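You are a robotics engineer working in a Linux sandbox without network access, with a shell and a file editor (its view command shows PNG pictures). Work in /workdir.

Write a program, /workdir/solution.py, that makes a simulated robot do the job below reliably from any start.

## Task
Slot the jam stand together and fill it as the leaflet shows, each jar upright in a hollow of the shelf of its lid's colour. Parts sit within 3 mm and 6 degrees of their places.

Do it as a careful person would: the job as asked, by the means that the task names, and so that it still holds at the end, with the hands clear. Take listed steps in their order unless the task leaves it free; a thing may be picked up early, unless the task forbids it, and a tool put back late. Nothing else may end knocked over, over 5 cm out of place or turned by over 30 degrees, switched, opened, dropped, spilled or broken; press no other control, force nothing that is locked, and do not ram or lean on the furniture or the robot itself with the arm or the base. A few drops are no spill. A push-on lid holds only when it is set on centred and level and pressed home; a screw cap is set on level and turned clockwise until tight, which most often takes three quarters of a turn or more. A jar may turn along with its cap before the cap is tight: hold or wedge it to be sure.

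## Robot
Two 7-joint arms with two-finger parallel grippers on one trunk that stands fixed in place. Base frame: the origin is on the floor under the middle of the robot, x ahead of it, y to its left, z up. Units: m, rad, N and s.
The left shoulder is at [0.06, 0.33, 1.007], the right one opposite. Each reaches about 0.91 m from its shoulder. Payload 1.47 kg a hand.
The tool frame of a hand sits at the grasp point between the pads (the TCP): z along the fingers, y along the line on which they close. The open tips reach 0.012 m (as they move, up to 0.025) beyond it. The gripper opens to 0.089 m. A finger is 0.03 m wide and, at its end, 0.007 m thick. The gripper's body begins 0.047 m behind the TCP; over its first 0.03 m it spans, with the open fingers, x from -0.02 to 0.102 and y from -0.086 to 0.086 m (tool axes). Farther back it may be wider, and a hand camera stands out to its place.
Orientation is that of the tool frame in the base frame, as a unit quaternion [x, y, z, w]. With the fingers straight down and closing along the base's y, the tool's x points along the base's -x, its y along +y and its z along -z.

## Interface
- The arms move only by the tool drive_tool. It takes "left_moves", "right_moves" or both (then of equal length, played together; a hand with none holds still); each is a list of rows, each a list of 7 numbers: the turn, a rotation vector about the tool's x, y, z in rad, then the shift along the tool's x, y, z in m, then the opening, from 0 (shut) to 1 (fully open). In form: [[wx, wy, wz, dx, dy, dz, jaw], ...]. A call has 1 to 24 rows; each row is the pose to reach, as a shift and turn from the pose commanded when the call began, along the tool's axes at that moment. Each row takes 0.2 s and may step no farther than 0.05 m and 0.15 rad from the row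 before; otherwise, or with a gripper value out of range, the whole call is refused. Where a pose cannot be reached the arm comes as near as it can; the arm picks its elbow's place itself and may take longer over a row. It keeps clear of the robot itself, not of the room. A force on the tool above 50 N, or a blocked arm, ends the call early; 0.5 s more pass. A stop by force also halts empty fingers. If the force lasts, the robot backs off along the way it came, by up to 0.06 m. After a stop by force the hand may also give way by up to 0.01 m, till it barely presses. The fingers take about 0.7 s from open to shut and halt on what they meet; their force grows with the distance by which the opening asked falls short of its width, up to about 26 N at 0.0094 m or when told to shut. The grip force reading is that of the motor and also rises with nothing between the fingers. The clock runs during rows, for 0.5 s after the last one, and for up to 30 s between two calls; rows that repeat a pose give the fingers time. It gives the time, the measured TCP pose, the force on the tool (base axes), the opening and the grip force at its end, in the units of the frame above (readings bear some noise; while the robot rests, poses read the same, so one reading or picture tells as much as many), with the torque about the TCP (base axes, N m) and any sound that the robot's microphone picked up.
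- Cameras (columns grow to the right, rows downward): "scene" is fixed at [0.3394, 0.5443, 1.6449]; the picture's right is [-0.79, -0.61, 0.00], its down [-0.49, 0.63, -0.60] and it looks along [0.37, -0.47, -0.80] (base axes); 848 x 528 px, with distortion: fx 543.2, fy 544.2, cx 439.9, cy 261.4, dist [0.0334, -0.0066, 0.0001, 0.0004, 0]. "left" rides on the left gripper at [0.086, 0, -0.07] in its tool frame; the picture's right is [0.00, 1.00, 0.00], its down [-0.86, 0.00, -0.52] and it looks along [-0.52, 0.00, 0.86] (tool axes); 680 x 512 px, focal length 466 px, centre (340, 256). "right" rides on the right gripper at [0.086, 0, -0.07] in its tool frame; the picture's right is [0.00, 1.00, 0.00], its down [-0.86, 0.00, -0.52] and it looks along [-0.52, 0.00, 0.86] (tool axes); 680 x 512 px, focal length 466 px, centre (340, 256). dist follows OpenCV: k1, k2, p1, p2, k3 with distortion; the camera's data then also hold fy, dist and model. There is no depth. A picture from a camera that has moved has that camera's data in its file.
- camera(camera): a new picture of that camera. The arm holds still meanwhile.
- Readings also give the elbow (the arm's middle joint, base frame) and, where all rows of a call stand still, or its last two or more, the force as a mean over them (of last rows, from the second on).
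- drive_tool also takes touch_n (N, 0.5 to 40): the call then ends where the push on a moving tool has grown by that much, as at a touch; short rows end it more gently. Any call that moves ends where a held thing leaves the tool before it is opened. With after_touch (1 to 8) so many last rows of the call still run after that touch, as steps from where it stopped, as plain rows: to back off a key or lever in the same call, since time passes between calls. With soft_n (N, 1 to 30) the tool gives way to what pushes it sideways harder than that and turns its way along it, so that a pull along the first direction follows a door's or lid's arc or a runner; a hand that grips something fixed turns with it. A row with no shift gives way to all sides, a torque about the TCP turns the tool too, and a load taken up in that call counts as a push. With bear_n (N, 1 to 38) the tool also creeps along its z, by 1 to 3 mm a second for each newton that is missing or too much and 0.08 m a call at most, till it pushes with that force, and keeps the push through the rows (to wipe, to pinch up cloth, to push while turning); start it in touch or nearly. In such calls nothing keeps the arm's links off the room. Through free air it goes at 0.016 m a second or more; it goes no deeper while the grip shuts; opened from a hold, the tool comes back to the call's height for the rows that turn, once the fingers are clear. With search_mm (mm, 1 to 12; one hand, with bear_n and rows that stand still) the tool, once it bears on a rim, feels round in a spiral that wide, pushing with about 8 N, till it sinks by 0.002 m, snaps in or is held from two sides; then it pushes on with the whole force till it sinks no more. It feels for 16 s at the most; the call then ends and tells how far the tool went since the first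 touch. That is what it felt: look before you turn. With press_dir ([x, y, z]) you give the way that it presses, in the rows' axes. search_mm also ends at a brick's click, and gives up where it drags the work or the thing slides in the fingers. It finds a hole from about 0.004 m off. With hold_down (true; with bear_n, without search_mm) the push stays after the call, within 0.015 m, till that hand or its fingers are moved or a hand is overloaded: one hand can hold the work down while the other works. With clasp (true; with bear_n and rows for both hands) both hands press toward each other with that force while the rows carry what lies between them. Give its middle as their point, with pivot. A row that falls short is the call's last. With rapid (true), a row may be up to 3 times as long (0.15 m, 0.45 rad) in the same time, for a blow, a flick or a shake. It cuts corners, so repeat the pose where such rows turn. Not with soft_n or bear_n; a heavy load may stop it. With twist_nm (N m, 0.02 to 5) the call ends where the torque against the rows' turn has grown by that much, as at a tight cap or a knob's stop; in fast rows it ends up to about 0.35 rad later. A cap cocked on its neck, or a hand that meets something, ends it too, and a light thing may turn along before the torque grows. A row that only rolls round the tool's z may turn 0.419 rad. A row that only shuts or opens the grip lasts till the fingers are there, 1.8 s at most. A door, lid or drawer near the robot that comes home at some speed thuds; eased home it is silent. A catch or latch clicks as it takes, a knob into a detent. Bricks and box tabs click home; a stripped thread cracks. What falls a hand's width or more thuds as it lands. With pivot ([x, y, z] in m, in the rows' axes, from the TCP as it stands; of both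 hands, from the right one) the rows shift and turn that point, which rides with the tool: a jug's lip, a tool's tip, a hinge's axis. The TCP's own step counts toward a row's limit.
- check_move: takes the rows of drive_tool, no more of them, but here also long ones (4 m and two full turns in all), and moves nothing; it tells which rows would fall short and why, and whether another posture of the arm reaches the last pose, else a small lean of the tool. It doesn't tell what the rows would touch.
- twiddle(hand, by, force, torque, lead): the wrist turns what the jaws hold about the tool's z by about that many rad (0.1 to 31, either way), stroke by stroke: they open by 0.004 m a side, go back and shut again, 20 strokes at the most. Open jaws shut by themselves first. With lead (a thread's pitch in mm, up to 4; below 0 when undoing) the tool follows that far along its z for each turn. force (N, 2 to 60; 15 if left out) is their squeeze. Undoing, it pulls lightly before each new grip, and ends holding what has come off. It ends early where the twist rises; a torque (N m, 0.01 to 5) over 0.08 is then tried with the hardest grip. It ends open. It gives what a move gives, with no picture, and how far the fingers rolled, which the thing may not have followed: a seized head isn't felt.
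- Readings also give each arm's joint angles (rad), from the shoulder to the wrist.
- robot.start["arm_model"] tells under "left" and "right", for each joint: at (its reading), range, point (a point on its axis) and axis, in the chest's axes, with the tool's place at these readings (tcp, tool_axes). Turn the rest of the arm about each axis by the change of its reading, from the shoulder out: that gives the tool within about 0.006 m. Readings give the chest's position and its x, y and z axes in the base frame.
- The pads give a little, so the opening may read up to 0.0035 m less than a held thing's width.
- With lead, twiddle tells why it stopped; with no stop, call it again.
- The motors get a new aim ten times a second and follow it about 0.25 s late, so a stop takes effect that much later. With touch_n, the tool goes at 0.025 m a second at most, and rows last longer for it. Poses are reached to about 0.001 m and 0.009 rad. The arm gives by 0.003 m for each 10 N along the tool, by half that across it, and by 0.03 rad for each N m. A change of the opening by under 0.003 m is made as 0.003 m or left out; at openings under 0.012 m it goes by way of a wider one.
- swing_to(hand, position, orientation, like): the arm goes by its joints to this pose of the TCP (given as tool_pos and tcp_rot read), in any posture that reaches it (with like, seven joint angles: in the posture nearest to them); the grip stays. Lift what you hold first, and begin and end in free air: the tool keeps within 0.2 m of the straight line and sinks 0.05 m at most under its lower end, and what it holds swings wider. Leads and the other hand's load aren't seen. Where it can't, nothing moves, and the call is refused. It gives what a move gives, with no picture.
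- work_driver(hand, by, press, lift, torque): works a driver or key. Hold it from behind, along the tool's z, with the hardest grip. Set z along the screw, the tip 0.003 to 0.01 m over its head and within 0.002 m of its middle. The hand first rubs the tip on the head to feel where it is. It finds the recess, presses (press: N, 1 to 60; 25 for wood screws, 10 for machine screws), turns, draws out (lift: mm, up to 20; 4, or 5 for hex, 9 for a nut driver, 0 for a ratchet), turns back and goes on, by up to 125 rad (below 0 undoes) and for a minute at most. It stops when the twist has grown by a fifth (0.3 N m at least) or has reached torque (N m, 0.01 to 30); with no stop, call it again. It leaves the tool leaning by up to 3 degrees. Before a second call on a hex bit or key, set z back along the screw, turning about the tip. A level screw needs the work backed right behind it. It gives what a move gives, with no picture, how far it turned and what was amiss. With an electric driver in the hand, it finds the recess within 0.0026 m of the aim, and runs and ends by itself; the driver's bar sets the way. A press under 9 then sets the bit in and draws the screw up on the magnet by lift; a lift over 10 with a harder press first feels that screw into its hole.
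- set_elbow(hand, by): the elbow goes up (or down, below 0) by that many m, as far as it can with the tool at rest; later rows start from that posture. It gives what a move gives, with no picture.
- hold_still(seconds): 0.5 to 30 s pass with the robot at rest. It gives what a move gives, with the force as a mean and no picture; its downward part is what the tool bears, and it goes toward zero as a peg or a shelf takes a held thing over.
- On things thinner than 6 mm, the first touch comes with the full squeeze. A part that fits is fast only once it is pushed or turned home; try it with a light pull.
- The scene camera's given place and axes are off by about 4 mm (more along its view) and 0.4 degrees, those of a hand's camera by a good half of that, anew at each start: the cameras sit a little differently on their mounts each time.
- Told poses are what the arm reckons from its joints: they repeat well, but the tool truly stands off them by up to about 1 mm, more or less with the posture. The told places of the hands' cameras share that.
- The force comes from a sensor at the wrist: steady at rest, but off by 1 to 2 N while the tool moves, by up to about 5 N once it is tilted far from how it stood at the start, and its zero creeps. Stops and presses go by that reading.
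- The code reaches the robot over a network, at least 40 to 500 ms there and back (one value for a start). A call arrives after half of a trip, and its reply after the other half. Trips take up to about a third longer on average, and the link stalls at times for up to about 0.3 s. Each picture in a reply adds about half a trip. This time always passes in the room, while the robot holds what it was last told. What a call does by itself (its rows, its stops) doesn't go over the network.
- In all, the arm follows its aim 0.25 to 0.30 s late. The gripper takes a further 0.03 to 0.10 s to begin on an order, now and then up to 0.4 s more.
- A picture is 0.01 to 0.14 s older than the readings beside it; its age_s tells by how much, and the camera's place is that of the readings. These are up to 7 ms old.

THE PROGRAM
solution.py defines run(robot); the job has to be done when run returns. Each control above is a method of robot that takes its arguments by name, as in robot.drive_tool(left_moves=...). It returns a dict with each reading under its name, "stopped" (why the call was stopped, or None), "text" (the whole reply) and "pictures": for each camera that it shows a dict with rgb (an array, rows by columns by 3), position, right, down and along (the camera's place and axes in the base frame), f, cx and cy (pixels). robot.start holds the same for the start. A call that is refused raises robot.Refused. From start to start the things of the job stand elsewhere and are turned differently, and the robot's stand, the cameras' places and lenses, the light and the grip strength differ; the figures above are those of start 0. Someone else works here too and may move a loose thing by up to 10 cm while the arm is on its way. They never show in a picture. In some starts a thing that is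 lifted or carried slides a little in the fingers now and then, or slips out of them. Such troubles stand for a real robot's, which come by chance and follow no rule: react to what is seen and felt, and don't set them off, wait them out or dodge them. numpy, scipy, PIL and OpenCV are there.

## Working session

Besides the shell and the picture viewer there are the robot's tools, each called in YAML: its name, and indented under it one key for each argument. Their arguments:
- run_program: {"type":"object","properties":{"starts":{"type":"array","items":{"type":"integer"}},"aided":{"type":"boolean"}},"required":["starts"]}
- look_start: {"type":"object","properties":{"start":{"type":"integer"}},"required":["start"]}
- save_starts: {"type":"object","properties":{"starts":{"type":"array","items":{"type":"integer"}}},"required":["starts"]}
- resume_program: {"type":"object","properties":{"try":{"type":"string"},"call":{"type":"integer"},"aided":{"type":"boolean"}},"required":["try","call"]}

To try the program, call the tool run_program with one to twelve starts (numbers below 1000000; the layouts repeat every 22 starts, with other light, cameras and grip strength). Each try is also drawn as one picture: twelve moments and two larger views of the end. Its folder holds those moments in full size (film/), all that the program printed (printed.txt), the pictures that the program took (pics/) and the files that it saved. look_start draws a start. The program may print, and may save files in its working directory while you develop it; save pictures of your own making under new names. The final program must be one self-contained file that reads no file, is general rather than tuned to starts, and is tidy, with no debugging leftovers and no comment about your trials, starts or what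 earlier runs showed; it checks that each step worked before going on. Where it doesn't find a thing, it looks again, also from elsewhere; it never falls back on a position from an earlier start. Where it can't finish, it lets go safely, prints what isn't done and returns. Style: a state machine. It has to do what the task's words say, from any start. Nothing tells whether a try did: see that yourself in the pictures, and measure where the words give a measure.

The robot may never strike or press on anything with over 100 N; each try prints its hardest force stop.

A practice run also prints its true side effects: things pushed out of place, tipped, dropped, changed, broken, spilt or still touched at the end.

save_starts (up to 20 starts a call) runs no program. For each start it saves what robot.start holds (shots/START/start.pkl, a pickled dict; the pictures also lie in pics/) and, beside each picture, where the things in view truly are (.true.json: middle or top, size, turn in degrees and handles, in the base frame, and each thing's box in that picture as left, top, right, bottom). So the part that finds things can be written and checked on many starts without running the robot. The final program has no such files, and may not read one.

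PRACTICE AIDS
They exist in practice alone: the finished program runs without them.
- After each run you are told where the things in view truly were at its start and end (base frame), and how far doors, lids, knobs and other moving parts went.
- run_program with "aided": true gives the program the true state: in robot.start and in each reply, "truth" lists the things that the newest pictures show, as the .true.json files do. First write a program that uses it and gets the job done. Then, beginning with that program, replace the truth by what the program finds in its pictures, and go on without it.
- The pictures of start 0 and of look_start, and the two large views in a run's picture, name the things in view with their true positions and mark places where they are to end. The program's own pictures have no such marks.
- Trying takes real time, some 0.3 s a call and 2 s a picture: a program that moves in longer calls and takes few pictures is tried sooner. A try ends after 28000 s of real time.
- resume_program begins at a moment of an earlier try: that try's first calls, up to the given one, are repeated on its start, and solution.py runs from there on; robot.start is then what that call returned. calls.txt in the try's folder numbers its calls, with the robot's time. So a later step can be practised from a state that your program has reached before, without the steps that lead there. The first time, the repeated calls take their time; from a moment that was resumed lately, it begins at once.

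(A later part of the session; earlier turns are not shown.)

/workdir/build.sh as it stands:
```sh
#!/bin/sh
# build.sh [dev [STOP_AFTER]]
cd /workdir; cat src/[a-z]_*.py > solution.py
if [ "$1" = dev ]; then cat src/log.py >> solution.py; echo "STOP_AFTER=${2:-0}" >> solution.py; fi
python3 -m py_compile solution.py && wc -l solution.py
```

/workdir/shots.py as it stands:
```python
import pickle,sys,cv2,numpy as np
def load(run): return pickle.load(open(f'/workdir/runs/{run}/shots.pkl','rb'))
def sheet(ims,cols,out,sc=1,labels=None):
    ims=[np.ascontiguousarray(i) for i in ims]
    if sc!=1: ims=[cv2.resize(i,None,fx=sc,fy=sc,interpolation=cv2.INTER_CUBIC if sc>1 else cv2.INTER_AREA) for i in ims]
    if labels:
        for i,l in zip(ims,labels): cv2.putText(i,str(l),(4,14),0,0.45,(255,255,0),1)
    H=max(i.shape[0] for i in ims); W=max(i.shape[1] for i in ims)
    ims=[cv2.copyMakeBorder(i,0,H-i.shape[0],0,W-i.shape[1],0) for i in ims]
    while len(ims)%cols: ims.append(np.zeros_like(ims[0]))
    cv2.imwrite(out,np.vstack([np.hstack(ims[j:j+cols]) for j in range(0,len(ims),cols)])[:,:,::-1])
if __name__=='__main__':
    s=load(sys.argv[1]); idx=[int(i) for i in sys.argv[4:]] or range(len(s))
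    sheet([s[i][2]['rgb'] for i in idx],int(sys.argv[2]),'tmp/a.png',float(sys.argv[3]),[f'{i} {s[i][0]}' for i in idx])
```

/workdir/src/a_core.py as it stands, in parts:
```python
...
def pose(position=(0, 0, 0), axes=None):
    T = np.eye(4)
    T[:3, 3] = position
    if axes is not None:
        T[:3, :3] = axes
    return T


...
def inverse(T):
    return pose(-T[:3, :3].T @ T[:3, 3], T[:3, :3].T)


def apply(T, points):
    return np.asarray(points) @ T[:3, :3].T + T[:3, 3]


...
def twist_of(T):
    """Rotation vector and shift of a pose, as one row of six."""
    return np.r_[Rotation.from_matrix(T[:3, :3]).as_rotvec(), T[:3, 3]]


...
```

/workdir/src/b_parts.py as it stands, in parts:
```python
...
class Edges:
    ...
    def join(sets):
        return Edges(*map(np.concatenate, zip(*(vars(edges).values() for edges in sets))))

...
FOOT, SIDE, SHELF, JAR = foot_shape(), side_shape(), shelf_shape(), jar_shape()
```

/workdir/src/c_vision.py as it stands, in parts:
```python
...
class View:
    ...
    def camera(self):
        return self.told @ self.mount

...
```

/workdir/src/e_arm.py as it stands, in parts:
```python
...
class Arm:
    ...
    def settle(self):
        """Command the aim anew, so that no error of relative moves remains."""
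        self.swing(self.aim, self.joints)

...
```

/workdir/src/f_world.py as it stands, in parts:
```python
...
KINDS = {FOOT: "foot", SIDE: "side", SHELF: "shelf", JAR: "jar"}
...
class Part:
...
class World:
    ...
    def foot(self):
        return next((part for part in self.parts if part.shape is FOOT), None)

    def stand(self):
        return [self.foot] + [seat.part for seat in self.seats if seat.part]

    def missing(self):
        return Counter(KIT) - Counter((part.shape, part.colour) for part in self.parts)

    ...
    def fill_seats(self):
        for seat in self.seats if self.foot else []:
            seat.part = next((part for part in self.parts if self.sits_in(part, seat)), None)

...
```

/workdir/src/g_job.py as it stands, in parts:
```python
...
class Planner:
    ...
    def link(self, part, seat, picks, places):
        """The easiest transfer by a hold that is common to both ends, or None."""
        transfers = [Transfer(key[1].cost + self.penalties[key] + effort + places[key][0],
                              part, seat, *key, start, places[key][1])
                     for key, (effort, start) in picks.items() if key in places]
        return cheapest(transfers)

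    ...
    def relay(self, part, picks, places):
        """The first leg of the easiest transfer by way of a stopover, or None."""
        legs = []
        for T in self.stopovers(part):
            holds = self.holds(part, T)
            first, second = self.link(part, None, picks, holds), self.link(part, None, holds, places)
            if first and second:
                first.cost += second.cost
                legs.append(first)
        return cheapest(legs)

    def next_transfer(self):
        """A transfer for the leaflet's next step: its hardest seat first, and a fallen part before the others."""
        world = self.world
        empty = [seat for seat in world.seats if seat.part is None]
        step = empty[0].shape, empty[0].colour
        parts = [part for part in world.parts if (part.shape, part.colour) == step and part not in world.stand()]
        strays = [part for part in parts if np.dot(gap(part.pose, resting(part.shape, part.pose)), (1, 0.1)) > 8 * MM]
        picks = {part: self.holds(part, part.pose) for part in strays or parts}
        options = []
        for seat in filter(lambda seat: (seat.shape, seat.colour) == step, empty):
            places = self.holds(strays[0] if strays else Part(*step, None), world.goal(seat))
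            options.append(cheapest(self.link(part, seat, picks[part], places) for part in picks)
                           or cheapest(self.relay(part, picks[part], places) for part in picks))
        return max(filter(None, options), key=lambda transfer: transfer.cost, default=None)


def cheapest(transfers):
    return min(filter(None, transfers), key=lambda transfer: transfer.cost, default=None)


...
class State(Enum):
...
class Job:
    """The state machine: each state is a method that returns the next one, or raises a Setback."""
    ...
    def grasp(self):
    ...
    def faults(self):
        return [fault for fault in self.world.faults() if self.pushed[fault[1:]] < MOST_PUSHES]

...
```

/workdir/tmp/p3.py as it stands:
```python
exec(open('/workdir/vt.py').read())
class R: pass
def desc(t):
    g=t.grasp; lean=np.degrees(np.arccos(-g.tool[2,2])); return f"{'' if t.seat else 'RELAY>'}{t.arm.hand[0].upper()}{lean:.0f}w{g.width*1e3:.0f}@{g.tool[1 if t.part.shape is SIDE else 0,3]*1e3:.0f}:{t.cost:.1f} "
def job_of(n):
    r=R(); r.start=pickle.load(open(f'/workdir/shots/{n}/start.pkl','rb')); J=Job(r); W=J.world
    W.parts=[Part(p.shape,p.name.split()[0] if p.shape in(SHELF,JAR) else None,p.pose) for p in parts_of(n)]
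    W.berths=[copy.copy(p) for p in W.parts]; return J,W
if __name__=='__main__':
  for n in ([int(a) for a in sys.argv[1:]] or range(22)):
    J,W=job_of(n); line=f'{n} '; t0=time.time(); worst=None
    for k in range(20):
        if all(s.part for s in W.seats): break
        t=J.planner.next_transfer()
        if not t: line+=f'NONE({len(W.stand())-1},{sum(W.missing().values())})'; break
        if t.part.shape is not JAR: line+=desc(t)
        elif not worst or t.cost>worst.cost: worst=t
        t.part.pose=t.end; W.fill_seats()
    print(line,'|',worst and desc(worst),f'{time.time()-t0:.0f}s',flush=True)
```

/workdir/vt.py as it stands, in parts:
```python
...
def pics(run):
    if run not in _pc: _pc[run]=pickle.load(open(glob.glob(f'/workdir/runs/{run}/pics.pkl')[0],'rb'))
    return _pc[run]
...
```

```bash
cd /workdir && python3 - <<'E'
s=open('src/g_job.py').read()
s=s.replace('''            options.append(cheapest(self.link(part, seat, picks[part], places) for part in picks)
                           or cheapest(self.relay(part, picks[part], places) for part in picks))
''','''            best = cheapest(self.link(part, seat, picks[part], places) for part in picks)
            if not best or best.cost > 2:
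                best = cheapest([best, *(self.relay(part, picks[part], places) for part in picks)])
            options.append(best)
''').replace("first.cost += second.cost","first.cost += second.cost + 0.5")
open('src/g_job.py','w').write(s)
E
cat > src/log.py <<'E'

# ======== dev logging
import pickle,sys,time,traceback,resource
np.set_printoptions(precision=1,suppress=True,linewidth=200)
_L=open('log.txt','w'); _P=[]; _J=[None]; _T=[0]; _S=[]
def L(*a): _print(*a,file=_L); _L.flush()
_print=print
def print(*a): _print(f'#{_J[0].robot.n}',*a); L('!!',*a)
def _v(a,k=1e3): return '['+' '.join(f'{x*k:.1f}' for x in a)+']'
class Spy:
    def __init__(s,r): s.r=r; s.start=r.start; s.Refused=r.Refused; s.n=0; s.last=r.start
    def __getattr__(s,name):
        def call(**k):
            s.n+=1
            try: r=getattr(s.r,name)(**k)
            except s.r.Refused as e: L(f'  #{s.n} REFUSED',name,str(e)[:200]); raise
            _T[0]=r.get('clock',_T[0])
            if name=='camera':
                c=k['camera']; p=dict(r['pictures'][c]); p['rgb']=cv2.imencode('.jpg',np.asarray(p['rgb']),[cv2.IMWRITE_JPEG_QUALITY,92,cv2.IMWRITE_JPEG_SAMPLING_FACTOR,cv2.IMWRITE_JPEG_SAMPLING_FACTOR_444])[1]
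                j=_J[0]; a=j.arms.get(c)
                _P.append(dict(n=s.n,cam=c,pic=p,truth=r.get('truth'),mount=a and a.mount,tool=a and a.pose,width=a and a.width,state=getattr(j,'_state',''),
                   parts=[(KINDS[q.shape],q.colour,q.pose.copy(),q.held) for q in j.world.parts],fits=[]))
                L(f'  #{s.n} pic {len(_P)-1} {c}')
            else:
                s.last=r; x=[l for l in r['text'].split('\n') if 'heard' in l or 'thud' in l]
                if x: L(f'  #{s.n} SOUND',x)
            return r
        return call
def _wrap(cls,name,after):
    f=getattr(cls,name)
    def g(self,*a,**k):
        return after(f,self,*a,**k)
    setattr(cls,name,g)
def _drive(f,self,wp,*a,**k):
    try: return f(self,wp,*a,**k)
    finally:
      if wp:
        e=self.pose[:3,3]-wp[-1][:3,3]; t=_J[0].transfer; h=''; last=self.robot.last
        if t and t.in_hand is not None and getattr(_J[0],'_state','') in('seat','release'): h=' home'+_v(self.pose[:3,3]-(t.end@inverse(t.in_hand))[:3,3])
        L(f'  #{self.robot.n} t{_T[0]:.0f} {self.hand[0]} n{len(wp)} {"T%g"%k["touch_n"] if "touch_n" in k else ""} at{_v(self.pose[:3,3])}{h or " err"+_v(e)} F{_v(last[self.hand+"_force"],1)} w{self.width*1e3:.1f}',(last['stopped'] or '').split(':')[-1][:42],_v(self.joints,1) if len(wp)>8 else '')
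_wrap(Arm,'drive',_drive)
def _swing(f,self,T,like):
    p=self.pose; q=np.array(self.joints); r=f(self,T,like); L(f'  #{self.robot.n} t{_T[0]:.0f} {self.hand[0]} swing by{_v(self.pose[:3,3]-p[:3,3])} dq{abs(self.joints-q).max():.1f} off{abs(np.array(like)-self.joints).max():.1f}',self.robot.last['stopped'] or ''); return r
_wrap(Arm,'swing',_swing)
_refit=refit
def refit(view,shape,guess,*a,**k):
    r=_refit(view,shape,guess,*a,**k)
    if getattr(_J[0],'_state','')!='survey':
        L(f'     fit {KINDS.get(shape,"stand")} n{r.count} s{r.support:.2f} d{_v(twist_of(inverse(guess)@r.pose))}')
        for p in _P[-len(view):]: p['fits'].append((KINDS.get(shape,'foot'),guess,r.pose))
    return r
def _discover(f,self,maps,*a):
    n=len(self.parts); f(self,maps,*a)
    for p in self.parts[n:]:
        if _J[0]._state!='survey': L(f'     found {p} at{_v(p.pose[:3,3])} z{_v(p.pose[:3,2],100)}')
        for q in _P[-len(maps.views):]: q['fits'].append((KINDS[p.shape],p.pose,p.pose))
_wrap(World,'discover',_discover)
def _forget(f,self,p): L('     forget',p,_v(p.pose[:3,3])); f(self,p)
_wrap(World,'forget',_forget)
def _state(name):
    def after(f,self):
        self._state=name; L(f'{name.upper()} #{self.robot.n} t{_T[0]:.0f}'); W=self.world
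        if name=='plan': _S.append(dict(n=self.robot.n,parts=[(KINDS[q.shape],q.colour,q.pose.tolist()) for q in W.parts],berths=[(KINDS[q.shape],q.colour,q.pose.tolist()) for q in W.berths],mounts={h:a.mount.tolist() for h,a in self.arms.items()}))
        if name=='press': print('press',[(f'{d*1e3:.1f}',str(s.part),list(p.way)) for d,s,p in self.faults()])
        if name=='plan' and STOP_AFTER and len(W.stand())>STOP_AFTER and not self.faults(): return State.FINISH
        r=f(self); t=self.transfer
        if name=='survey':
            L('  mounts',[_v(twist_of(a.mount)) for a in self.arms.values()])
            if W.missing(): print('missing',[(KINDS[a],b) for a,b in W.missing().elements()])
        if name=='plan' and t and r is State.APPROACH:
            L(f'  == {t.part} {t.arm.hand} cost {t.cost:.1f} lean {np.degrees(np.arccos(-t.grasp.tool[2,2])):.0f} at{_v(t.grasp.tool[:3,3])} w{t.grasp.width*1e3:.0f} from{_v(t.start[:3,3])} to{_v(t.end[:3,3])}','' if t.seat else 'RELAY')
        if name in('check','inspect'):
            L('  off',' '.join(f'{KINDS[s.shape][:2]}'+_v(apply(inverse(W.foot.pose),apply(s.part.pose,q))-apply(s.place,q)) for s in W.seats for q in[(0,.061,.108) if s.shape is SIDE else (0,0,0)] if s.part and (name=='inspect' or s.part is t.part)))
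        return r
    _wrap(Job,name,after)
for _s in State:
    if _s is not State.END: _state(_s.name.lower())
STOP_AFTER=0; RESUME=None
def run(robot):
    spy=Spy(robot); j=_J[0]=Job(spy); j.robot=spy
    try:
        if RESUME:
            SH={v:k for k,v in KINDS.items()}
            j.world.parts,j.world.berths=([Part(SH[k],c,np.array(T)) for k,c,T in RESUME[key]] for key in('parts','berths')); j.world.fill_seats()
            for h,a in j.arms.items(): a.mount=np.array(RESUME['mounts'][h]); a.calibrated=True; a.settle()
        j.run(); [j.robot.camera(camera=c) for c in ('scene',)]
    except Exception: traceback.print_exc(file=sys.stdout); traceback.print_exc(file=_L)
    print('t',_T[0],'MB',resource.getrusage(0).ru_maxrss//1024); pickle.dump(_P[:260],open('pics.pkl','wb')); pickle.dump(_S,open('plans.pkl','wb')); _L.close()
E
./build.sh dev; python3 tmp/p3.py 0 10 11 18 20; sed -i 's/W.cover(min(c,key=lambda p:0 if p.held and np.linalg.norm(g\[:3,3\]-P\[.tool.\]\[:3,3\])<.12 else gap(p.pose,g)\[0\]))/W.model(min(c,key=lambda p:gap(p.pose,g)[0]))[1]/' vt.py; tail -4 vt.py
```

```text
1760 solution.py
0 R60w9@-74:3.6 R45w9@-4:0.7 L30w58@-2:0.6 L30w10@-2:2.5 L45w10@-7:2.9  | R10w38@-2:1.0  7s
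10 R30w9@27:0.7 R15w9@4:0.5 R30w58@-2:0.6 RELAY>L20w58@-3:1.9 R30w79@0:1.0 RELAY>L20w58@-3:1.9 R30w79@0:1.0  | R10w38@-2:0.8  8s
11 L30w9@27:0.7 R15w9@4:0.5 R20w58@-3:0.5 RELAY>L0w58@0:1.6 R30w79@0:0.7 R30w79@0:0.8  | R10w38@-2:0.9  8s
18 R15w9@31:0.7 R15w9@4:0.5 R20w58@-3:0.4 RELAY>L45w58@-33:2.2 R30w79@0:0.8 R30w79@0:0.9  | R10w38@-2:1.0  7s
20 R30w9@27:0.7 R15w9@4:0.5 R30w79@0:0.7 RELAY>L0w58@0:1.6 R30w79@0:0.7 L45w79@-0:0.8  | R10w38@-2:0.9  7s
    for k,g,T in P['fits']:
        c=[p for p in W.parts if p.shape is SH[k]]
        if c: im=draw(v,SH[k],T,im,sc,W.model(min(c,key=lambda p:gap(p.pose,g)[0]))[1])
    return im
```

run_program:
  starts: [0,7,10,15]
  aided: true

```text
start 0: the program ran to its end; ended at 729 s after 443 calls; force stops 0; side effects: none; picture: runs/013_start0/film.png
truly, at the start (base frame, m): slate foot middle [0.741, -0.071, 0.76], turned -13.0 degrees; stepped side middle [0.715, 0.163, 0.815], turned -99.0 degrees; stepped side middle [0.709, 0.119, 0.815], turned -99.0 degrees; red jar shelf middle [0.741, 0.329, 0.768], turned -9.0 degrees; red jam jar middle [0.632, -0.265, 0.776], turned -94.0 degrees; red jam jar middle [0.678, -0.384, 0.776], turned -134.0 degrees; red jam jar middle [0.736, -0.33, 0.776], turned -174.0 degrees; orange jar shelf middle [0.754, 0.416, 0.768], turned -9.0 degrees; orange jam jar middle [0.628, -0.323, 0.776], turned -54.0 degrees; orange jam jar middle [0.686, -0.268, 0.776], turned -94.0 degrees; orange jam jar middle [0.732, -0.388, 0.776], turned -134.0 degrees; purple jar shelf middle [0.727, 0.242, 0.768], turned -9.0 degrees; purple jam jar middle [0.625, -0.381, 0.776], turned -14.0 degrees; purple jam jar middle [0.682, -0.326, 0.776], turned -54.0 degrees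; purple jam jar middle [0.746, -0.265, 0.776], turned -77.0 degrees; rimmed jar board middle [0.682, -0.326, 0.756], turned -94.0 degrees
truly, at the end (base frame, m): slate foot middle [0.741, -0.071, 0.76], turned -13.0 degrees; stepped side middle [0.834, -0.093, 0.816], turned -13.0 degrees; stepped side middle [0.647, -0.05, 0.817], turned -13.0 degrees; red jar shelf middle [0.727, -0.131, 0.811], turned -13.0 degrees; red jam jar middle [0.67, -0.118, 0.831], turned -166.0 degrees; red jam jar middle [0.783, -0.144, 0.831], turned -177.0 degrees; red jam jar middle [0.727, -0.13, 0.831], turned -126.0 degrees; orange jar shelf middle [0.74, -0.071, 0.839], turned -13.0 degrees; orange jam jar middle [0.797, -0.084, 0.859], turned -111.0 degrees; orange jam jar middle [0.74, -0.071, 0.859], turned -67.0 degrees; orange jam jar middle [0.684, -0.058, 0.859], turned -41.0 degrees; purple jar shelf middle [0.754, -0.012, 0.867], turned -13.0 degrees; purple jam jar middle [0.754, -0.012, 0.887], turned -28.0 degrees; purple jam jar middle [0.698, 0.002, 0.887], turned -172.0 degrees; purple jam jar middle [0.81, -0.026, 0.887], turned -46.0 degrees
#70 press [('2.0', 'side', [np.int64(-1), np.int64(0), np.int64(0)])]
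#70 press [('2.0', 'side', [np.int64(-1), np.int64(0), np.int64(0)])]
#70 press [('2.0', 'side', [np.int64(-1), np.int64(0), np.int64(0)])]
#115 CARRY: the part left the fingers
#442 The stand is built and filled.
#443 t 728.4 MB 493

start 7: the program ran to its end; ended at 954 s after 525 calls; force stops 0; side effects: none; picture: runs/013_start7/film.png
truly, at the start (base frame, m): slate foot middle [0.609, 0.018, 0.76], turned -78.0 degrees; stepped side middle [0.563, 0.256, 0.815], turned -88.0 degrees; stepped side middle [0.565, 0.211, 0.815], turned -88.0 degrees; red jar shelf middle [0.556, 0.423, 0.768], turned 2.0 degrees; red jam jar middle [0.572, -0.167, 0.776], turned -77.0 degrees; red jam jar middle [0.652, -0.267, 0.776], turned -117.0 degrees; red jam jar middle [0.691, -0.198, 0.776], turned -157.0 degrees; orange jar shelf middle [0.553, 0.511, 0.768], turned 2.0 degrees; orange jam jar middle [0.586, -0.223, 0.776], turned -37.0 degrees; orange jam jar middle [0.625, -0.155, 0.776], turned -77.0 degrees; orange jam jar middle [0.704, -0.255, 0.776], turned -117.0 degrees; purple jar shelf middle [0.56, 0.336, 0.768], turned 2.0 degrees; purple jam jar middle [0.599, -0.28, 0.776], turned 3.0 degrees; purple jam jar middle [0.638, -0.211, 0.776], turned -37.0 degrees; purple jam jar middle [0.678, -0.142, 0.776], turned -77.0 degrees; copper hopper middle [0.301, -0.792, 0.773], turned 148.0 degrees
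truly, at the end (base frame, m): slate foot middle [0.609, 0.018, 0.76], turned -78.0 degrees; stepped side middle [0.59, 0.111, 0.817], turned -78.0 degrees; stepped side middle [0.629, -0.078, 0.817], turned -78.0 degrees; red jar shelf middle [0.55, 0.004, 0.811], turned 102.0 degrees; red jam jar middle [0.562, -0.052, 0.831], turned -5.0 degrees; red jam jar middle [0.551, 0.005, 0.831], turned -120.0 degrees; red jam jar middle [0.539, 0.062, 0.831], turned -159.0 degrees; orange jar shelf middle [0.61, 0.016, 0.839], turned 102.0 degrees; orange jam jar middle [0.598, 0.073, 0.859], turned 21.0 degrees; orange jam jar middle [0.611, 0.016, 0.859], turned -93.0 degrees; orange jam jar middle [0.623, -0.041, 0.859], turned -144.0 degrees; purple jar shelf middle [0.67, 0.027, 0.867], turned -78.0 degrees; purple jam jar middle [0.658, 0.084, 0.887], turned -19.0 degrees; purple jam jar middle [0.671, 0.027, 0.887], turned -25.0 degrees; purple jam jar middle [0.683, -0.029, 0.887], turned -154.0 degrees; copper hopper middle [0.301, -0.792, 0.773], turned 148.0 degrees
#180 press [('2.2', 'red shelf', [np.int64(1), np.int64(0), np.int64(0)])]
#202 press [('1.7', 'red shelf', [np.float64(-0.0), np.float64(-0.0), np.float64(-1.0)]), ('2.0', 'red shelf', [np.int64(1), np.int64(0), np.int64(0)])]
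#224 press [('2.1', 'red shelf', [np.int64(1), np.int64(0), np.int64(0)])]
#264 CARRY: the arm fell short
#265 RECOVER: the arm fell short
#266 RECOVER: the arm fell short
#267 RECOVER: the arm fell short
#524 The stand is built and filled.
#525 t 954.2 MB 495

start 10: the program ran to its end; ended at 790 s after 290 calls; force stops 0; side effects: none; picture: runs/013_start10/film.png
truly, at the start (base frame, m): slate foot middle [0.661, -0.234, 0.76], turned -94.0 degrees; stepped side middle [0.713, -0.017, 0.815], turned -103.0 degrees; stepped side middle [0.703, -0.061, 0.815], turned -103.0 degrees; red jar shelf middle [0.753, 0.146, 0.768], turned -13.0 degrees; red jam jar middle [0.558, -0.403, 0.776], turned -103.0 degrees; red jam jar middle [0.585, -0.528, 0.776], turned -143.0 degrees; red jam jar middle [0.651, -0.483, 0.776], turned 177.0 degrees; orange jar shelf middle [0.773, 0.232, 0.768], turned -13.0 degrees; orange jam jar middle [0.545, -0.459, 0.776], turned -63.0 degrees; orange jam jar middle [0.611, -0.415, 0.776], turned -103.0 degrees; orange jam jar middle [0.641, -0.552, 0.776], turned 79.0 degrees; purple jar shelf middle [0.732, 0.061, 0.768], turned -13.0 degrees; purple jam jar middle [0.532, -0.516, 0.776], turned -23.0 degrees; purple jam jar middle [0.598, -0.471, 0.776], turned -63.0 degrees; purple jam jar middle [0.663, -0.426, 0.776], turned -103.0 degrees; rimmed jar board middle [0.598, -0.471, 0.756], turned -103.0 degrees
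truly, at the end (base frame, m): slate foot middle [0.661, -0.234, 0.76], turned -94.0 degrees; stepped side middle [0.654, -0.331, 0.817], turned -94.0 degrees; stepped side middle [0.668, -0.14, 0.817], turned -94.0 degrees; red jar shelf middle [0.6, -0.231, 0.813], turned -94.0 degrees; red jam jar middle [0.558, -0.403, 0.776], turned -103.0 degrees; orange jar shelf middle [0.661, -0.236, 0.839], turned -94.0 degrees; purple jar shelf middle [0.722, -0.241, 0.867], turned 86.0 degrees
#183 CARRY: the part left the fingers
#219 SEAT: the part left the fingers
#289 Not done: still to be put in: red shelf, purple jar, purple jar, purple jar, orange jar, orange jar, orange jar, red jar, red jar, red jar
#290 t 789.5 MB 494

start 15: the program ran to its end; ended at 672 s after 425 calls; force stops 0; side effects: none; picture: runs/013_start15/film.png
truly, at the start (base frame, m): slate foot middle [0.605, -0.444, 0.76], turned -120.0 degrees; stepped side middle [0.7, -0.241, 0.815], turned -131.0 degrees; stepped side middle [0.671, -0.275, 0.815], turned -131.0 degrees; red jar shelf middle [0.809, -0.113, 0.768], turned -41.0 degrees; red jam jar middle [0.402, -0.54, 0.776], turned -121.0 degrees; red jam jar middle [0.389, -0.667, 0.776], turned -161.0 degrees; red jam jar middle [0.465, -0.645, 0.776], turned 159.0 degrees; orange jar shelf middle [0.866, -0.047, 0.768], turned -41.0 degrees; orange jam jar middle [0.372, -0.59, 0.776], turned -81.0 degrees; orange jam jar middle [0.448, -0.568, 0.776], turned -121.0 degrees; orange jam jar middle [0.435, -0.695, 0.776], turned -161.0 degrees; purple jar shelf middle [0.752, -0.18, 0.768], turned -41.0 degrees; purple jam jar middle [0.342, -0.639, 0.776], turned -41.0 degrees; purple jam jar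 middle [0.418, -0.618, 0.776], turned -81.0 degrees; purple jam jar middle [0.495, -0.596, 0.776], turned -121.0 degrees; rimmed jar board middle [0.418, -0.618, 0.756], turned -121.0 degrees
truly, at the end (base frame, m): slate foot middle [0.605, -0.444, 0.76], turned -120.0 degrees; stepped side middle [0.652, -0.361, 0.817], turned -119.0 degrees; stepped side middle [0.558, -0.528, 0.817], turned -119.0 degrees; red jar shelf middle [0.552, -0.415, 0.811], turned -120.0 degrees; red jam jar middle [0.581, -0.365, 0.831], turned -31.0 degrees; red jam jar middle [0.552, -0.414, 0.831], turned -176.0 degrees; red jam jar middle [0.523, -0.465, 0.831], turned 174.0 degrees; orange jar shelf middle [0.605, -0.445, 0.839], turned -120.0 degrees; orange jam jar middle [0.605, -0.445, 0.859], turned -36.0 degrees; orange jam jar middle [0.634, -0.395, 0.859], turned -106.0 degrees; orange jam jar middle [0.575, -0.496, 0.859], turned -41.0 degrees; purple jar shelf middle [0.658, -0.475, 0.867], turned -120.0 degrees; purple jam jar middle [0.658, -0.475, 0.887], turned -56.0 degrees; purple jam jar middle [0.687, -0.425, 0.887], turned -51.0 degrees; purple jam jar middle [0.629, -0.525, 0.887], turned -136.0 degrees; rimmed jar board middle [0.418, -0.618, 0.756], turned -121.0 degrees
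#424 The stand is built and filled.
#425 t 671.6 MB 494
```

```bash
cd /workdir && cat > score.py <<'E'
import sys,glob,pickle,numpy as np
SY={'purple':61,'orange':0,'red':-61}; SZ={'purple':93,'orange':65,'red':37}
for f in sorted(glob.glob(f'runs/{sys.argv[1]}_*/pics.pkl'),key=lambda f:int(f.split('start')[1].split('/')[0].split('_')[0])):
    P=pickle.load(open(f,'rb')); T=[]
    for p in P[::-1][:4]:
        for t in p['truth'] or []:
            if not any(u['name']==t['name'] and np.linalg.norm(np.subtract(u['centre'],t['centre']))<.01 for u in T): T.append(t)
    F=[t for t in T if 'foot' in t['name']]
    if not F: print(f,'no foot'); continue
    F=F[0]; a=np.radians(F['yaw']); R=np.array([[np.cos(a),-np.sin(a),0],[np.sin(a),np.cos(a),0],[0,0,1]]); out=[]
    for t in T:
        n=t['name']; c=(np.subtract(t['centre'],F['centre'])@R)*1e3-(0,0,10); k=n.split()[0]
        G=[(x,0,46.5) for x in(-96,96)] if 'side' in n else [(0,SY[k],SZ[k]+4)] if 'shelf' in n else [(x,SY[k],SZ[k]+24) for x in(-58,0,58)] if 'jam jar' in n else None
        if G: e=min((c-g for g in G),key=np.linalg.norm); out.append((np.linalg.norm(e),n,e))
    out.sort(key=lambda o:-o[0]); print(f[5:-9],len(out),' | '.join(f'{n} {d:.1f} {np.round(e,1)}' for d,n,e in out[:2]))
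E
python3 score.py 013; grep -E "==|  off|!!" runs/013_start7/log.txt | cut -c1-200 | head -40
```

```text
013_start0 14 purple jam jar 1.9 [-0.9 -1.6  0. ] | orange jar shelf 1.0 [-1.  -0.2 -0. ]
013_start7 14 purple jam jar 4.4 [4.1 1.5 0. ] | purple jar shelf 3.9 [ 3.9  0.5 -0. ]
013_start10 14 purple jam jar 308.5 [ 232.3 -170.  -111. ] | orange jam jar 273.5 [260.6   2.2 -83. ]
013_start15 14 orange jam jar 2.0 [ 2.  0. -0.] | red jam jar 1.7 [ 1.6  0.7 -0. ]
  == side right cost 0.7 lean 30 at[-0.0 26.8 75.3] w9 from[564.1 211.4 768.0] to[627.2 -75.5 770.0] 
  off si[-0.1 0.3 -0.7]
  == side left cost 0.5 lean 15 at[-0.0 3.7 48.9] w9 from[561.8 255.4 767.8] to[589.2 112.2 770.2] 
  off si[0.1 0.7 -0.5]
  == purple shelf left cost 0.5 lean 0 at[0.0 0.0 12.6] w58 from[558.9 335.3 773.0] to[668.5 30.6 873.1] 
  off sh[0.3 1.1 -0.1]
  == orange shelf left cost 0.7 lean 30 at[0.0 2.1 15.9] w79 from[552.0 511.3 773.0] to[608.3 16.8 844.2] 
  off sh[-1.2 0.3 -0.0]
  == red shelf left cost 0.7 lean 30 at[0.0 2.1 15.9] w79 from[555.5 423.3 773.0] to[549.2 4.0 816.3] 
  off sh[-2.1 0.1 0.0]
  off si[1.2 0.7 -0.8] si[-0.2 0.3 -0.7] sh[0.2 1.0 -0.1] sh[-0.9 0.5 0.7] sh[-2.2 0.3 0.7]
!! press [('2.2', 'red shelf', [np.int64(1), np.int64(0), np.int64(0)])]
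  off si[0.5 0.9 -0.5] si[0.1 0.3 -0.8] sh[-0.1 0.7 0.1] sh[-0.9 0.5 1.1] sh[-2.0 0.7 1.2]
!! press [('1.7', 'red shelf', [np.float64(-0.0), np.float64(-0.0), np.float64(-1.0)]), ('2.0', 'red shelf', [np.int64(1), np.int64(0), np.int64(0)])]
  off si[0.3 0.8 -0.7] si[0.8 0.8 -1.3] sh[0.1 0.6 0.4] sh[-0.9 0.5 1.0] sh[-2.1 0.6 0.8]
!! press [('2.1', 'red shelf', [np.int64(1), np.int64(0), np.int64(0)])]
  off si[0.6 0.7 -0.5] si[0.6 0.8 -1.4] sh[0.1 0.6 0.4] sh[-0.9 0.5 1.1] sh[-2.1 0.6 1.0]
  == purple jar right cost 0.6 lean 20 at[-4.1 -0.0 -0.8] w38 from[599.3 -279.3 797.9] to[657.2 84.8 908.9] 
!! CARRY: the arm fell short
!! RECOVER: the arm fell short
!! RECOVER: the arm fell short
!! RECOVER: the arm fell short
  == purple jar left cost 0.4 lean 20 at[-4.1 -0.0 -0.8] w38 from[647.9 37.1 916.2] to[657.0 85.0 908.9] 
  off ja[0.2 0.1 0.3]
  == purple jar right cost 0.7 lean 10 at[-2.1 -0.0 -0.3] w38 from[636.7 -209.5 798.2] to[669.3 27.3 909.0] 
  off ja[0.3 1.2 0.6]
  == purple jar right cost 1.1 lean 10 at[-2.1 -0.0 -0.3] w38 from[675.9 -140.8 798.2] to[682.1 -28.6 908.6] 
  off ja[-0.0 1.1 0.5]
  == orange jar left cost 0.4 lean 20 at[-4.1 -0.0 -0.8] w38 from[584.3 -221.9 798.2] to[598.0 73.0 881.0] 
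  off ja[-0.9 0.6 1.2]
  == orange jar right cost 0.8 lean 20 at[-4.1 -0.0 -0.8] w38 from[623.6 -153.6 797.5] to[609.8 16.0 881.0] 
  off ja[-1.1 1.1 0.8]
  == orange jar right cost 0.9 lean 10 at[-2.1 -0.0 -0.3] w38 from[703.0 -254.5 797.3] to[622.4 -40.7 880.6] 
  off ja[-1.0 0.9 0.5]
  == red jar right cost 0.4 lean 20 at[-4.1 -0.0 -0.8] w38 from[689.4 -197.0 798.8] to[538.1 61.5 852.5] 
  off ja[-2.3 1.1 0.4]
  == red jar right cost 0.8 lean 20 at[-4.1 -0.0 -0.8] w38 from[651.8 -266.6 797.5] to[550.9 5.2 852.6] 
  off ja[-2.6 1.0 0.5]
  == red jar left cost 0.7 lean 20 at[-4.1 -0.0 -0.8] w38 from[571.1 -165.6 797.9] to[563.0 -51.7 852.7] 
  off ja[-1.8 0.8 1.2]
```

```bash
cd /workdir && cat > lg.sh <<'E'
#!/bin/sh
# lg.sh 013_7 from to
awk -v a=$2 -v b=$3 '{if(match($0,/#[0-9]+/))n=substr($0,RSTART+1,RLENGTH-1)+0} n>=a&&n<=b' runs/$(echo $1|sed 's/_/_start/')/log.txt | grep -v "swing by.*dq0.0" | sed 's/the force on the tool changed by as much.*/TOUCH/' | cut -c1-170
E
chmod +x lg.sh; ./lg.sh 013_10 140 230
```

```text
  #140 t246 l swing by[-397.8 519.1 49.6] dq1.1 off0.0 
  #141 t248 l n5  at[329.8 580.0 1149.8] err[-0.2 0.0 -0.2] F[-0.4 0.6 -0.1] w70.3  
  #142 t251 r swing by[355.3 612.0 -49.7] dq1.1 off0.0 
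  #143 t256 r n17  at[732.5 61.4 899.0] err[-0.3 0.3 -0.1] F[0.6 0.7 0.7] w85.2  [0.2 1.0 0.5 0.9 0.0 1.0 -0.9]
  #145 pic 34 right
     fit shelf n212 s0.98 d[-0.1 -0.2 2.6 -0.3 -0.2 0.5]
  #146 t260 r n9  at[732.0 61.5 811.4] err[-0.4 0.5 -0.2] F[0.3 0.2 0.7] w85.2  [0.2 1.1 0.4 0.9 0.0 0.8 -1.0]
  #147 pic 35 right
     fit shelf n187 s0.90 d[0.1 -0.2 -1.1 0.1 0.3 0.7]
GRASP #147 t260
  #148 t262 r n2 T3 at[732.6 61.3 786.3] err[0.0 0.1 1.2] F[0.7 1.1 2.2] w85.7  
  #149 t263 r n1  at[732.2 61.1 787.8] err[-0.4 -0.1 -0.3] F[0.3 0.4 0.5] w85.7  
  #150 t264 r n2  at[732.5 61.1 788.9] err[-0.1 -0.1 0.8] F[-1.4 -0.7 3.7] w78.5  
  #151 pic 36 right
     fit shelf n133 s0.87 d[0.2 0.1 2.2 0.3 0.1 -0.2]
  #152 t266 r n1  at[732.1 60.9 807.9] err[-0.5 -0.3 -0.2] F[0.1 0.3 0.4] w78.5  
CARRY #152 t266
  #154 t274 r n32  at[663.3 -235.2 920.1] err[0.2 -0.3 -0.3] F[0.2 0.9 0.2] w78.5  [0.4 0.3 -0.2 2.1 -0.2 0.3 0.4]
  #156 pic 37 right
     fit shelf n134 s0.92 d[1.6 -0.8 -0.5 0.2 0.1 -0.1]
     fit stand n369 s0.88 d[0.6 0.0 1.3 -0.5 -0.6 0.2]
     fit side n26 s0.86 d[-0.5 0.2 -0.6 0.4 0.9 -0.1]
     fit side n31 s0.76 d[-0.1 -0.4 0.9 -0.6 -0.1 -0.1]
  #157 t277 r n6  at[662.7 -234.5 886.9] err[-0.3 -0.5 -0.1] F[-0.1 0.4 0.6] w78.5  
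SEAT #157 t277
  #158 t278 r n1 T4 at[662.7 -233.7 878.2] home[-0.3 0.3 18.2] F[0.1 0.3 0.1] w78.5  
  #159 pic 38 right
     fit shelf n134 s0.92 d[1.1 -0.3 -0.6 0.0 0.1 -0.1]
  #160 t279 r n1  at[662.7 -233.8 876.7] home[-0.1 0.2 16.6] F[0.3 0.1 0.3] w78.5  
  #161 t280 r n1 T3 at[663.0 -233.5 871.0] home[0.2 0.5 10.9] F[0.2 0.4 0.2] w78.5  TOUCH
  #162 t282 r n1 T8 at[663.3 -234.3 862.3] home[0.5 -0.3 2.2] F[1.3 1.1 0.5] w77.5  TOUCH
  #163 t284 r n1 T14 at[663.8 -233.9 861.1] home[1.0 0.1 1.0] F[2.9 0.3 0.0] w77.5  TOUCH
RELEASE #163 t284
  #164 t286 r n2  at[662.6 -233.6 860.6] home[-0.2 0.4 0.5] F[0.1 0.3 0.6] w86.4  
  #165 t287 r n1  at[662.4 -234.2 880.7] home[-0.4 -0.2 20.6] F[0.1 0.5 0.9] w86.4  
  #166 t288 r n4  at[662.0 -233.4 971.0] home[-0.8 0.6 110.9] F[0.5 0.3 0.7] w86.4  
CHECK #166 t288
  #167 t290 r n5  at[662.2 -233.5 970.7] err[-0.6 0.5 -0.4] F[0.4 0.4 0.7] w86.4  
  #169 pic 39 right
     fit stand n496 s0.76 d[2.1 -0.1 -5.0 0.1 -0.3 0.1]
     fit shelf n206 s0.95 d[-0.9 -0.8 -2.7 0.1 -1.0 -0.2]
  off sh[-0.2 0.5 -0.2]
PLAN #169 t291
  == red shelf left cost 1.9 lean 20 at[-3.3 0.0 16.5] w58 from[752.6 145.4 773.0] to[732.0 59.6 773.0] RELAY
APPROACH #169 t291
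  #170 t294 r n5  at[663.1 -233.9 1099.9] err[0.3 0.1 -0.1] F[0.4 0.4 0.8] w86.4  
  #171 t296 r swing by[-333.8 -346.2 50.1] dq1.1 off0.0 
  #172 t298 r n5  at[329.5 -579.9 1150.0] err[-0.5 0.1 0.0] F[0.3 0.9 0.4] w86.4  
  #173 t300 l swing by[418.7 -435.8 -49.1] dq1.0 off0.0 
  #174 t304 l n15  at[748.9 146.3 899.6] err[-0.5 0.1 0.1] F[0.2 0.6 -0.2] w70.3  [0.2 0.7 0.1 1.4 -0.1 0.7 0.1]
  #176 pic 40 left
     fit shelf n266 s0.97 d[0.1 -0.1 0.6 0.0 0.2 -0.0]
  #177 t307 l n9  at[749.2 146.1 811.1] err[-0.3 -0.3 -0.3] F[-0.1 0.6 -0.4] w70.3  [0.2 0.8 0.1 1.5 -0.1 0.5 0.1]
  #178 pic 41 left
     fit shelf n168 s0.94 d[0.0 -0.1 0.5 -0.0 0.5 0.0]
GRASP #178 t307
  #179 t309 l n2 T3 at[749.4 146.7 789.7] err[-0.1 -0.2 0.2] F[0.1 0.6 -0.4] w70.3  
  #180 t311 l n2  at[749.5 146.9 789.7] err[-0.0 0.0 0.2] F[0.4 0.5 -0.5] w58.1  
  #181 pic 42 left
     fit shelf n113 s0.85 d[-0.0 0.0 -1.1 -0.1 -0.3 -0.1]
  #182 t313 l n1  at[749.5 146.9 809.5] err[-0.0 0.0 0.0] F[-0.2 0.6 -1.0] w58.1  
CARRY #182 t313
  #183 t316 l n12  at[728.9 61.1 849.7] err[-0.0 0.5 -0.1] F[-0.1 0.7 -0.6] w4.3  the held thing left the tool; the command [0.4 0.8 0.0 1.4 -0.1 0.6 0.2]
!! CARRY: the part left the fingers
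RECOVER #183 t316
  #184 t319 l n1 T3 at[728.6 61.1 800.9] err[-0.5 -0.1 50.9] F[0.1 0.6 -0.1] w0.0  TOUCH
  #185 t320 l n2  at[728.7 61.3 801.4] err[-0.4 0.1 0.2] F[0.3 0.6 1.0] w12.0  
  #186 t322 l n3  at[729.1 61.2 881.2] err[0.0 0.0 -0.0] F[0.0 0.5 -0.2] w12.0  
     forget red shelf [731.9 60.1 832.9]
SEEK #186 t322
  #188 t328 l n26  at[718.5 174.7 1000.0] err[0.4 -0.4 -0.6] F[0.8 0.5 0.5] w88.8  [-0.4 0.8 0.7 1.1 0.4 1.3 -1.8]
  #189 pic 43 left
  #190 t333 l n20  at[634.7 99.3 1000.5] err[0.3 0.1 0.5] F[0.5 0.2 0.0] w88.8  [0.4 0.1 0.0 2.2 0.0 -0.0 -0.0]
  #191 pic 44 left
  #192 t338 l n20  at[642.5 -13.4 1000.2] err[0.1 0.1 -0.4] F[-0.4 0.6 -0.8] w88.8  [1.2 0.8 -0.8 1.2 -0.3 1.2 1.7]
  #193 pic 45 left
     found red shelf at[738.5 83.2 772.3] z[-0.2 0.3 100.0]
     fit stand n453 s0.64 d[-0.0 0.4 0.1 -0.1 -0.2 0.2]
     fit shelf n798 s0.93 d[-3.2 -0.7 -0.1 0.0 0.0 -0.1]
PLAN #193 t338
  == red shelf right cost 1.1 lean 45 at[-0.0 -0.5 16.5] w79 from[738.5 83.2 772.3] to[599.7 -229.8 817.1] 
APPROACH #193 t338
  #194 t342 l n4  at[642.7 -13.3 1099.2] err[0.3 0.2 -0.8] F[-0.2 0.4 -0.7] w88.8  
  #195 t345 l swing by[-312.8 593.1 50.6] dq1.9 off0.0 
  #196 t347 l n5  at[330.0 579.7 1150.3] err[0.0 -0.3 0.3] F[-0.2 0.5 -0.1] w88.8  
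  #197 t349 r swing by[391.4 652.6 -49.5] dq1.2 off0.1 
  #198 t353 r n16  at[738.1 82.2 898.9] err[0.1 -0.7 0.1] F[0.1 0.7 0.5] w86.4  [0.1 1.1 0.7 1.1 0.1 0.7 -1.1]
  #200 pic 46 right
     fit shelf n169 s0.97 d[0.1 0.1 1.9 -0.5 -0.1 0.4]
  #201 t356 r n9  at[737.8 83.0 811.3] err[0.0 0.1 0.1] F[0.5 1.1 0.5] w86.4  [0.1 1.2 0.7 1.1 0.1 0.6 -1.2]
  #202 pic 47 right
     fit shelf n180 s0.74 d[0.1 -0.4 0.0 0.1 0.1 0.5]
GRASP #202 t356
  #203 t359 r n2 T3 at[738.0 82.6 787.1] err[0.0 -0.3 2.1] F[0.3 1.1 1.1] w86.4  TOUCH
  #204 t360 r n1  at[738.0 82.4 789.1] err[0.0 -0.5 -0.4] F[-0.1 0.5 0.5] w86.4  
  #205 t362 r n2  at[738.1 83.1 791.7] err[0.1 0.2 2.2] F[0.8 1.6 3.1] w77.3  
  #206 pic 48 right
     fit shelf n115 s0.94 d[0.0 0.1 -0.7 0.3 -0.2 0.7]
  #207 t364 r n1  at[737.6 82.7 809.9] err[-0.4 -0.2 0.4] F[0.1 0.6 0.1] w77.3  
CARRY #207 t364
  #209 t374 r n35  at[600.3 -228.9 894.7] err[0.6 0.7 -0.3] F[-0.1 0.4 -0.1] w77.3  [1.1 0.3 -0.7 2.4 0.8 -0.3 -0.3]
  #211 pic 49 right
     fit shelf n112 s0.85 d[1.9 5.2 2.0 0.7 -0.2 0.1]
     fit stand n517 s0.80 d[0.6 -0.1 1.0 0.0 -0.4 0.1]
     fit side n43 s0.51 d[0.2 0.3 -0.3 0.5 -1.0 -0.2]
     fit side n48 s0.59 d[0.1 -0.2 -0.1 -0.6 -0.2 -0.2]
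  #212 t378 r n7  at[599.0 -229.5 1100.7] err[-0.7 0.1 0.7] F[0.3 0.3 -0.2] w77.3  
  #213 t382 r swing by[0.0 0.7 -1.1] dq2.2 off0.0 
  #214 t386 r n16  at[599.5 -228.2 861.8] err[-0.1 0.7 0.1] F[-0.5 0.6 0.1] w76.8  [-0.3 0.2 0.4 2.2 -2.0 0.2 2.1]
SEAT #214 t386
  #215 t386 r n1 T4 at[599.5 -229.1 853.0] home[-0.1 -0.2 18.3] F[-0.6 0.2 0.2] w76.8  
  #216 pic 50 right
     fit shelf n114 s0.90 d[-3.9 0.9 -2.2 -0.3 0.1 -0.7]
  #217 t388 r n1  at[599.3 -228.6 852.9] home[-0.1 0.6 17.5] F[-0.7 1.3 0.1] w76.8  
  #218 t389 r n1 T3 at[599.4 -229.0 846.9] home[0.0 0.2 11.5] F[0.1 1.0 -0.3] w76.8  TOUCH
  #219 t390 r n1 T8 at[599.2 -225.8 846.8] home[-0.2 3.4 11.4] F[-0.5 3.6 0.8] w66.5  TOUCH
!! SEAT: the part left the fingers
RECOVER #219 t390
  #220 t391 r n1 T3 at[598.2 -221.8 847.8] err[-1.2 7.4 97.8] F[0.1 1.2 0.6] w7.7  TOUCH
  #221 t393 r n2  at[597.6 -220.6 848.0] err[-0.6 1.2 0.2] F[0.1 0.6 0.1] w19.9  
  #222 t394 r n3  at[597.6 -221.0 927.2] err[-0.6 0.8 -0.6] F[0.0 1.2 -0.1] w19.9  
     forget red shelf [599.1 -226.5 828.4]
SEEK #222 t394
  #223 t399 r n21  at[551.9 -131.0 999.9] err[-0.5 1.3 -0.1] F[0.2 0.7 0.5] w88.8  [0.1 0.4 0.7 1.7 -1.0 1.6 2.2]
  #224 pic 51 right
  #225 t404 r n21  at[495.9 -245.2 999.8] err[-0.0 1.2 -0.2] F[-0.1 0.7 0.4] w88.8  [0.3 -0.5 -0.3 2.8 -0.8 0.0 0.6]
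  #226 pic 52 right
  #227 t406 r n4  at[494.6 -244.2 1099.5] err[-1.3 2.2 -0.5] F[0.4 0.9 0.1] w88.8  
  #228 t409 r swing by[95.8 -86.7 0.6] dq2.4 off0.0 
  #229 t412 r n9  at[590.6 -331.2 999.8] err[-0.1 0.1 -0.2] F[0.0 0.6 1.0] w88.8  [-0.3 0.3 -0.0 1.7 0.8 1.4 -2.1]
  #230 pic 53 right
     fit stand n2725 s0.61 d[2.5 0.5 1.9 2.0 1.1 -0.6]
     fit shelf n815 s0.80 d[5.8 -9.4 -3.8 -0.2 -0.1 -0.1]
     fit shelf n750 s0.63 d[7.9 7.7 -5.6 -0.4 0.1 -0.0]
     fit side n341 s0.48 d[-10.2 4.6 -9.0 -1.2 -2.4 -1.5]
     fit side n322 s0.51 d[0.8 11.5 2.6 -0.3 0.4 -1.0]
     fit jar n266 s0.77 d[-6.9 -0.1 -0.0 -0.4 1.1 1.0]
     fit jar n193 s0.80 d[0.8 -2.2 0.0 -0.4 1.1 0.3]
     fit jar n229 s0.82 d[-6.9 6.9 0.0 0.0 0.6 1.2]
     fit jar n185 s0.60 d[-0.5 3.1 -0.0 -0.3 1.5 1.4]
SEEK #230 t412
```

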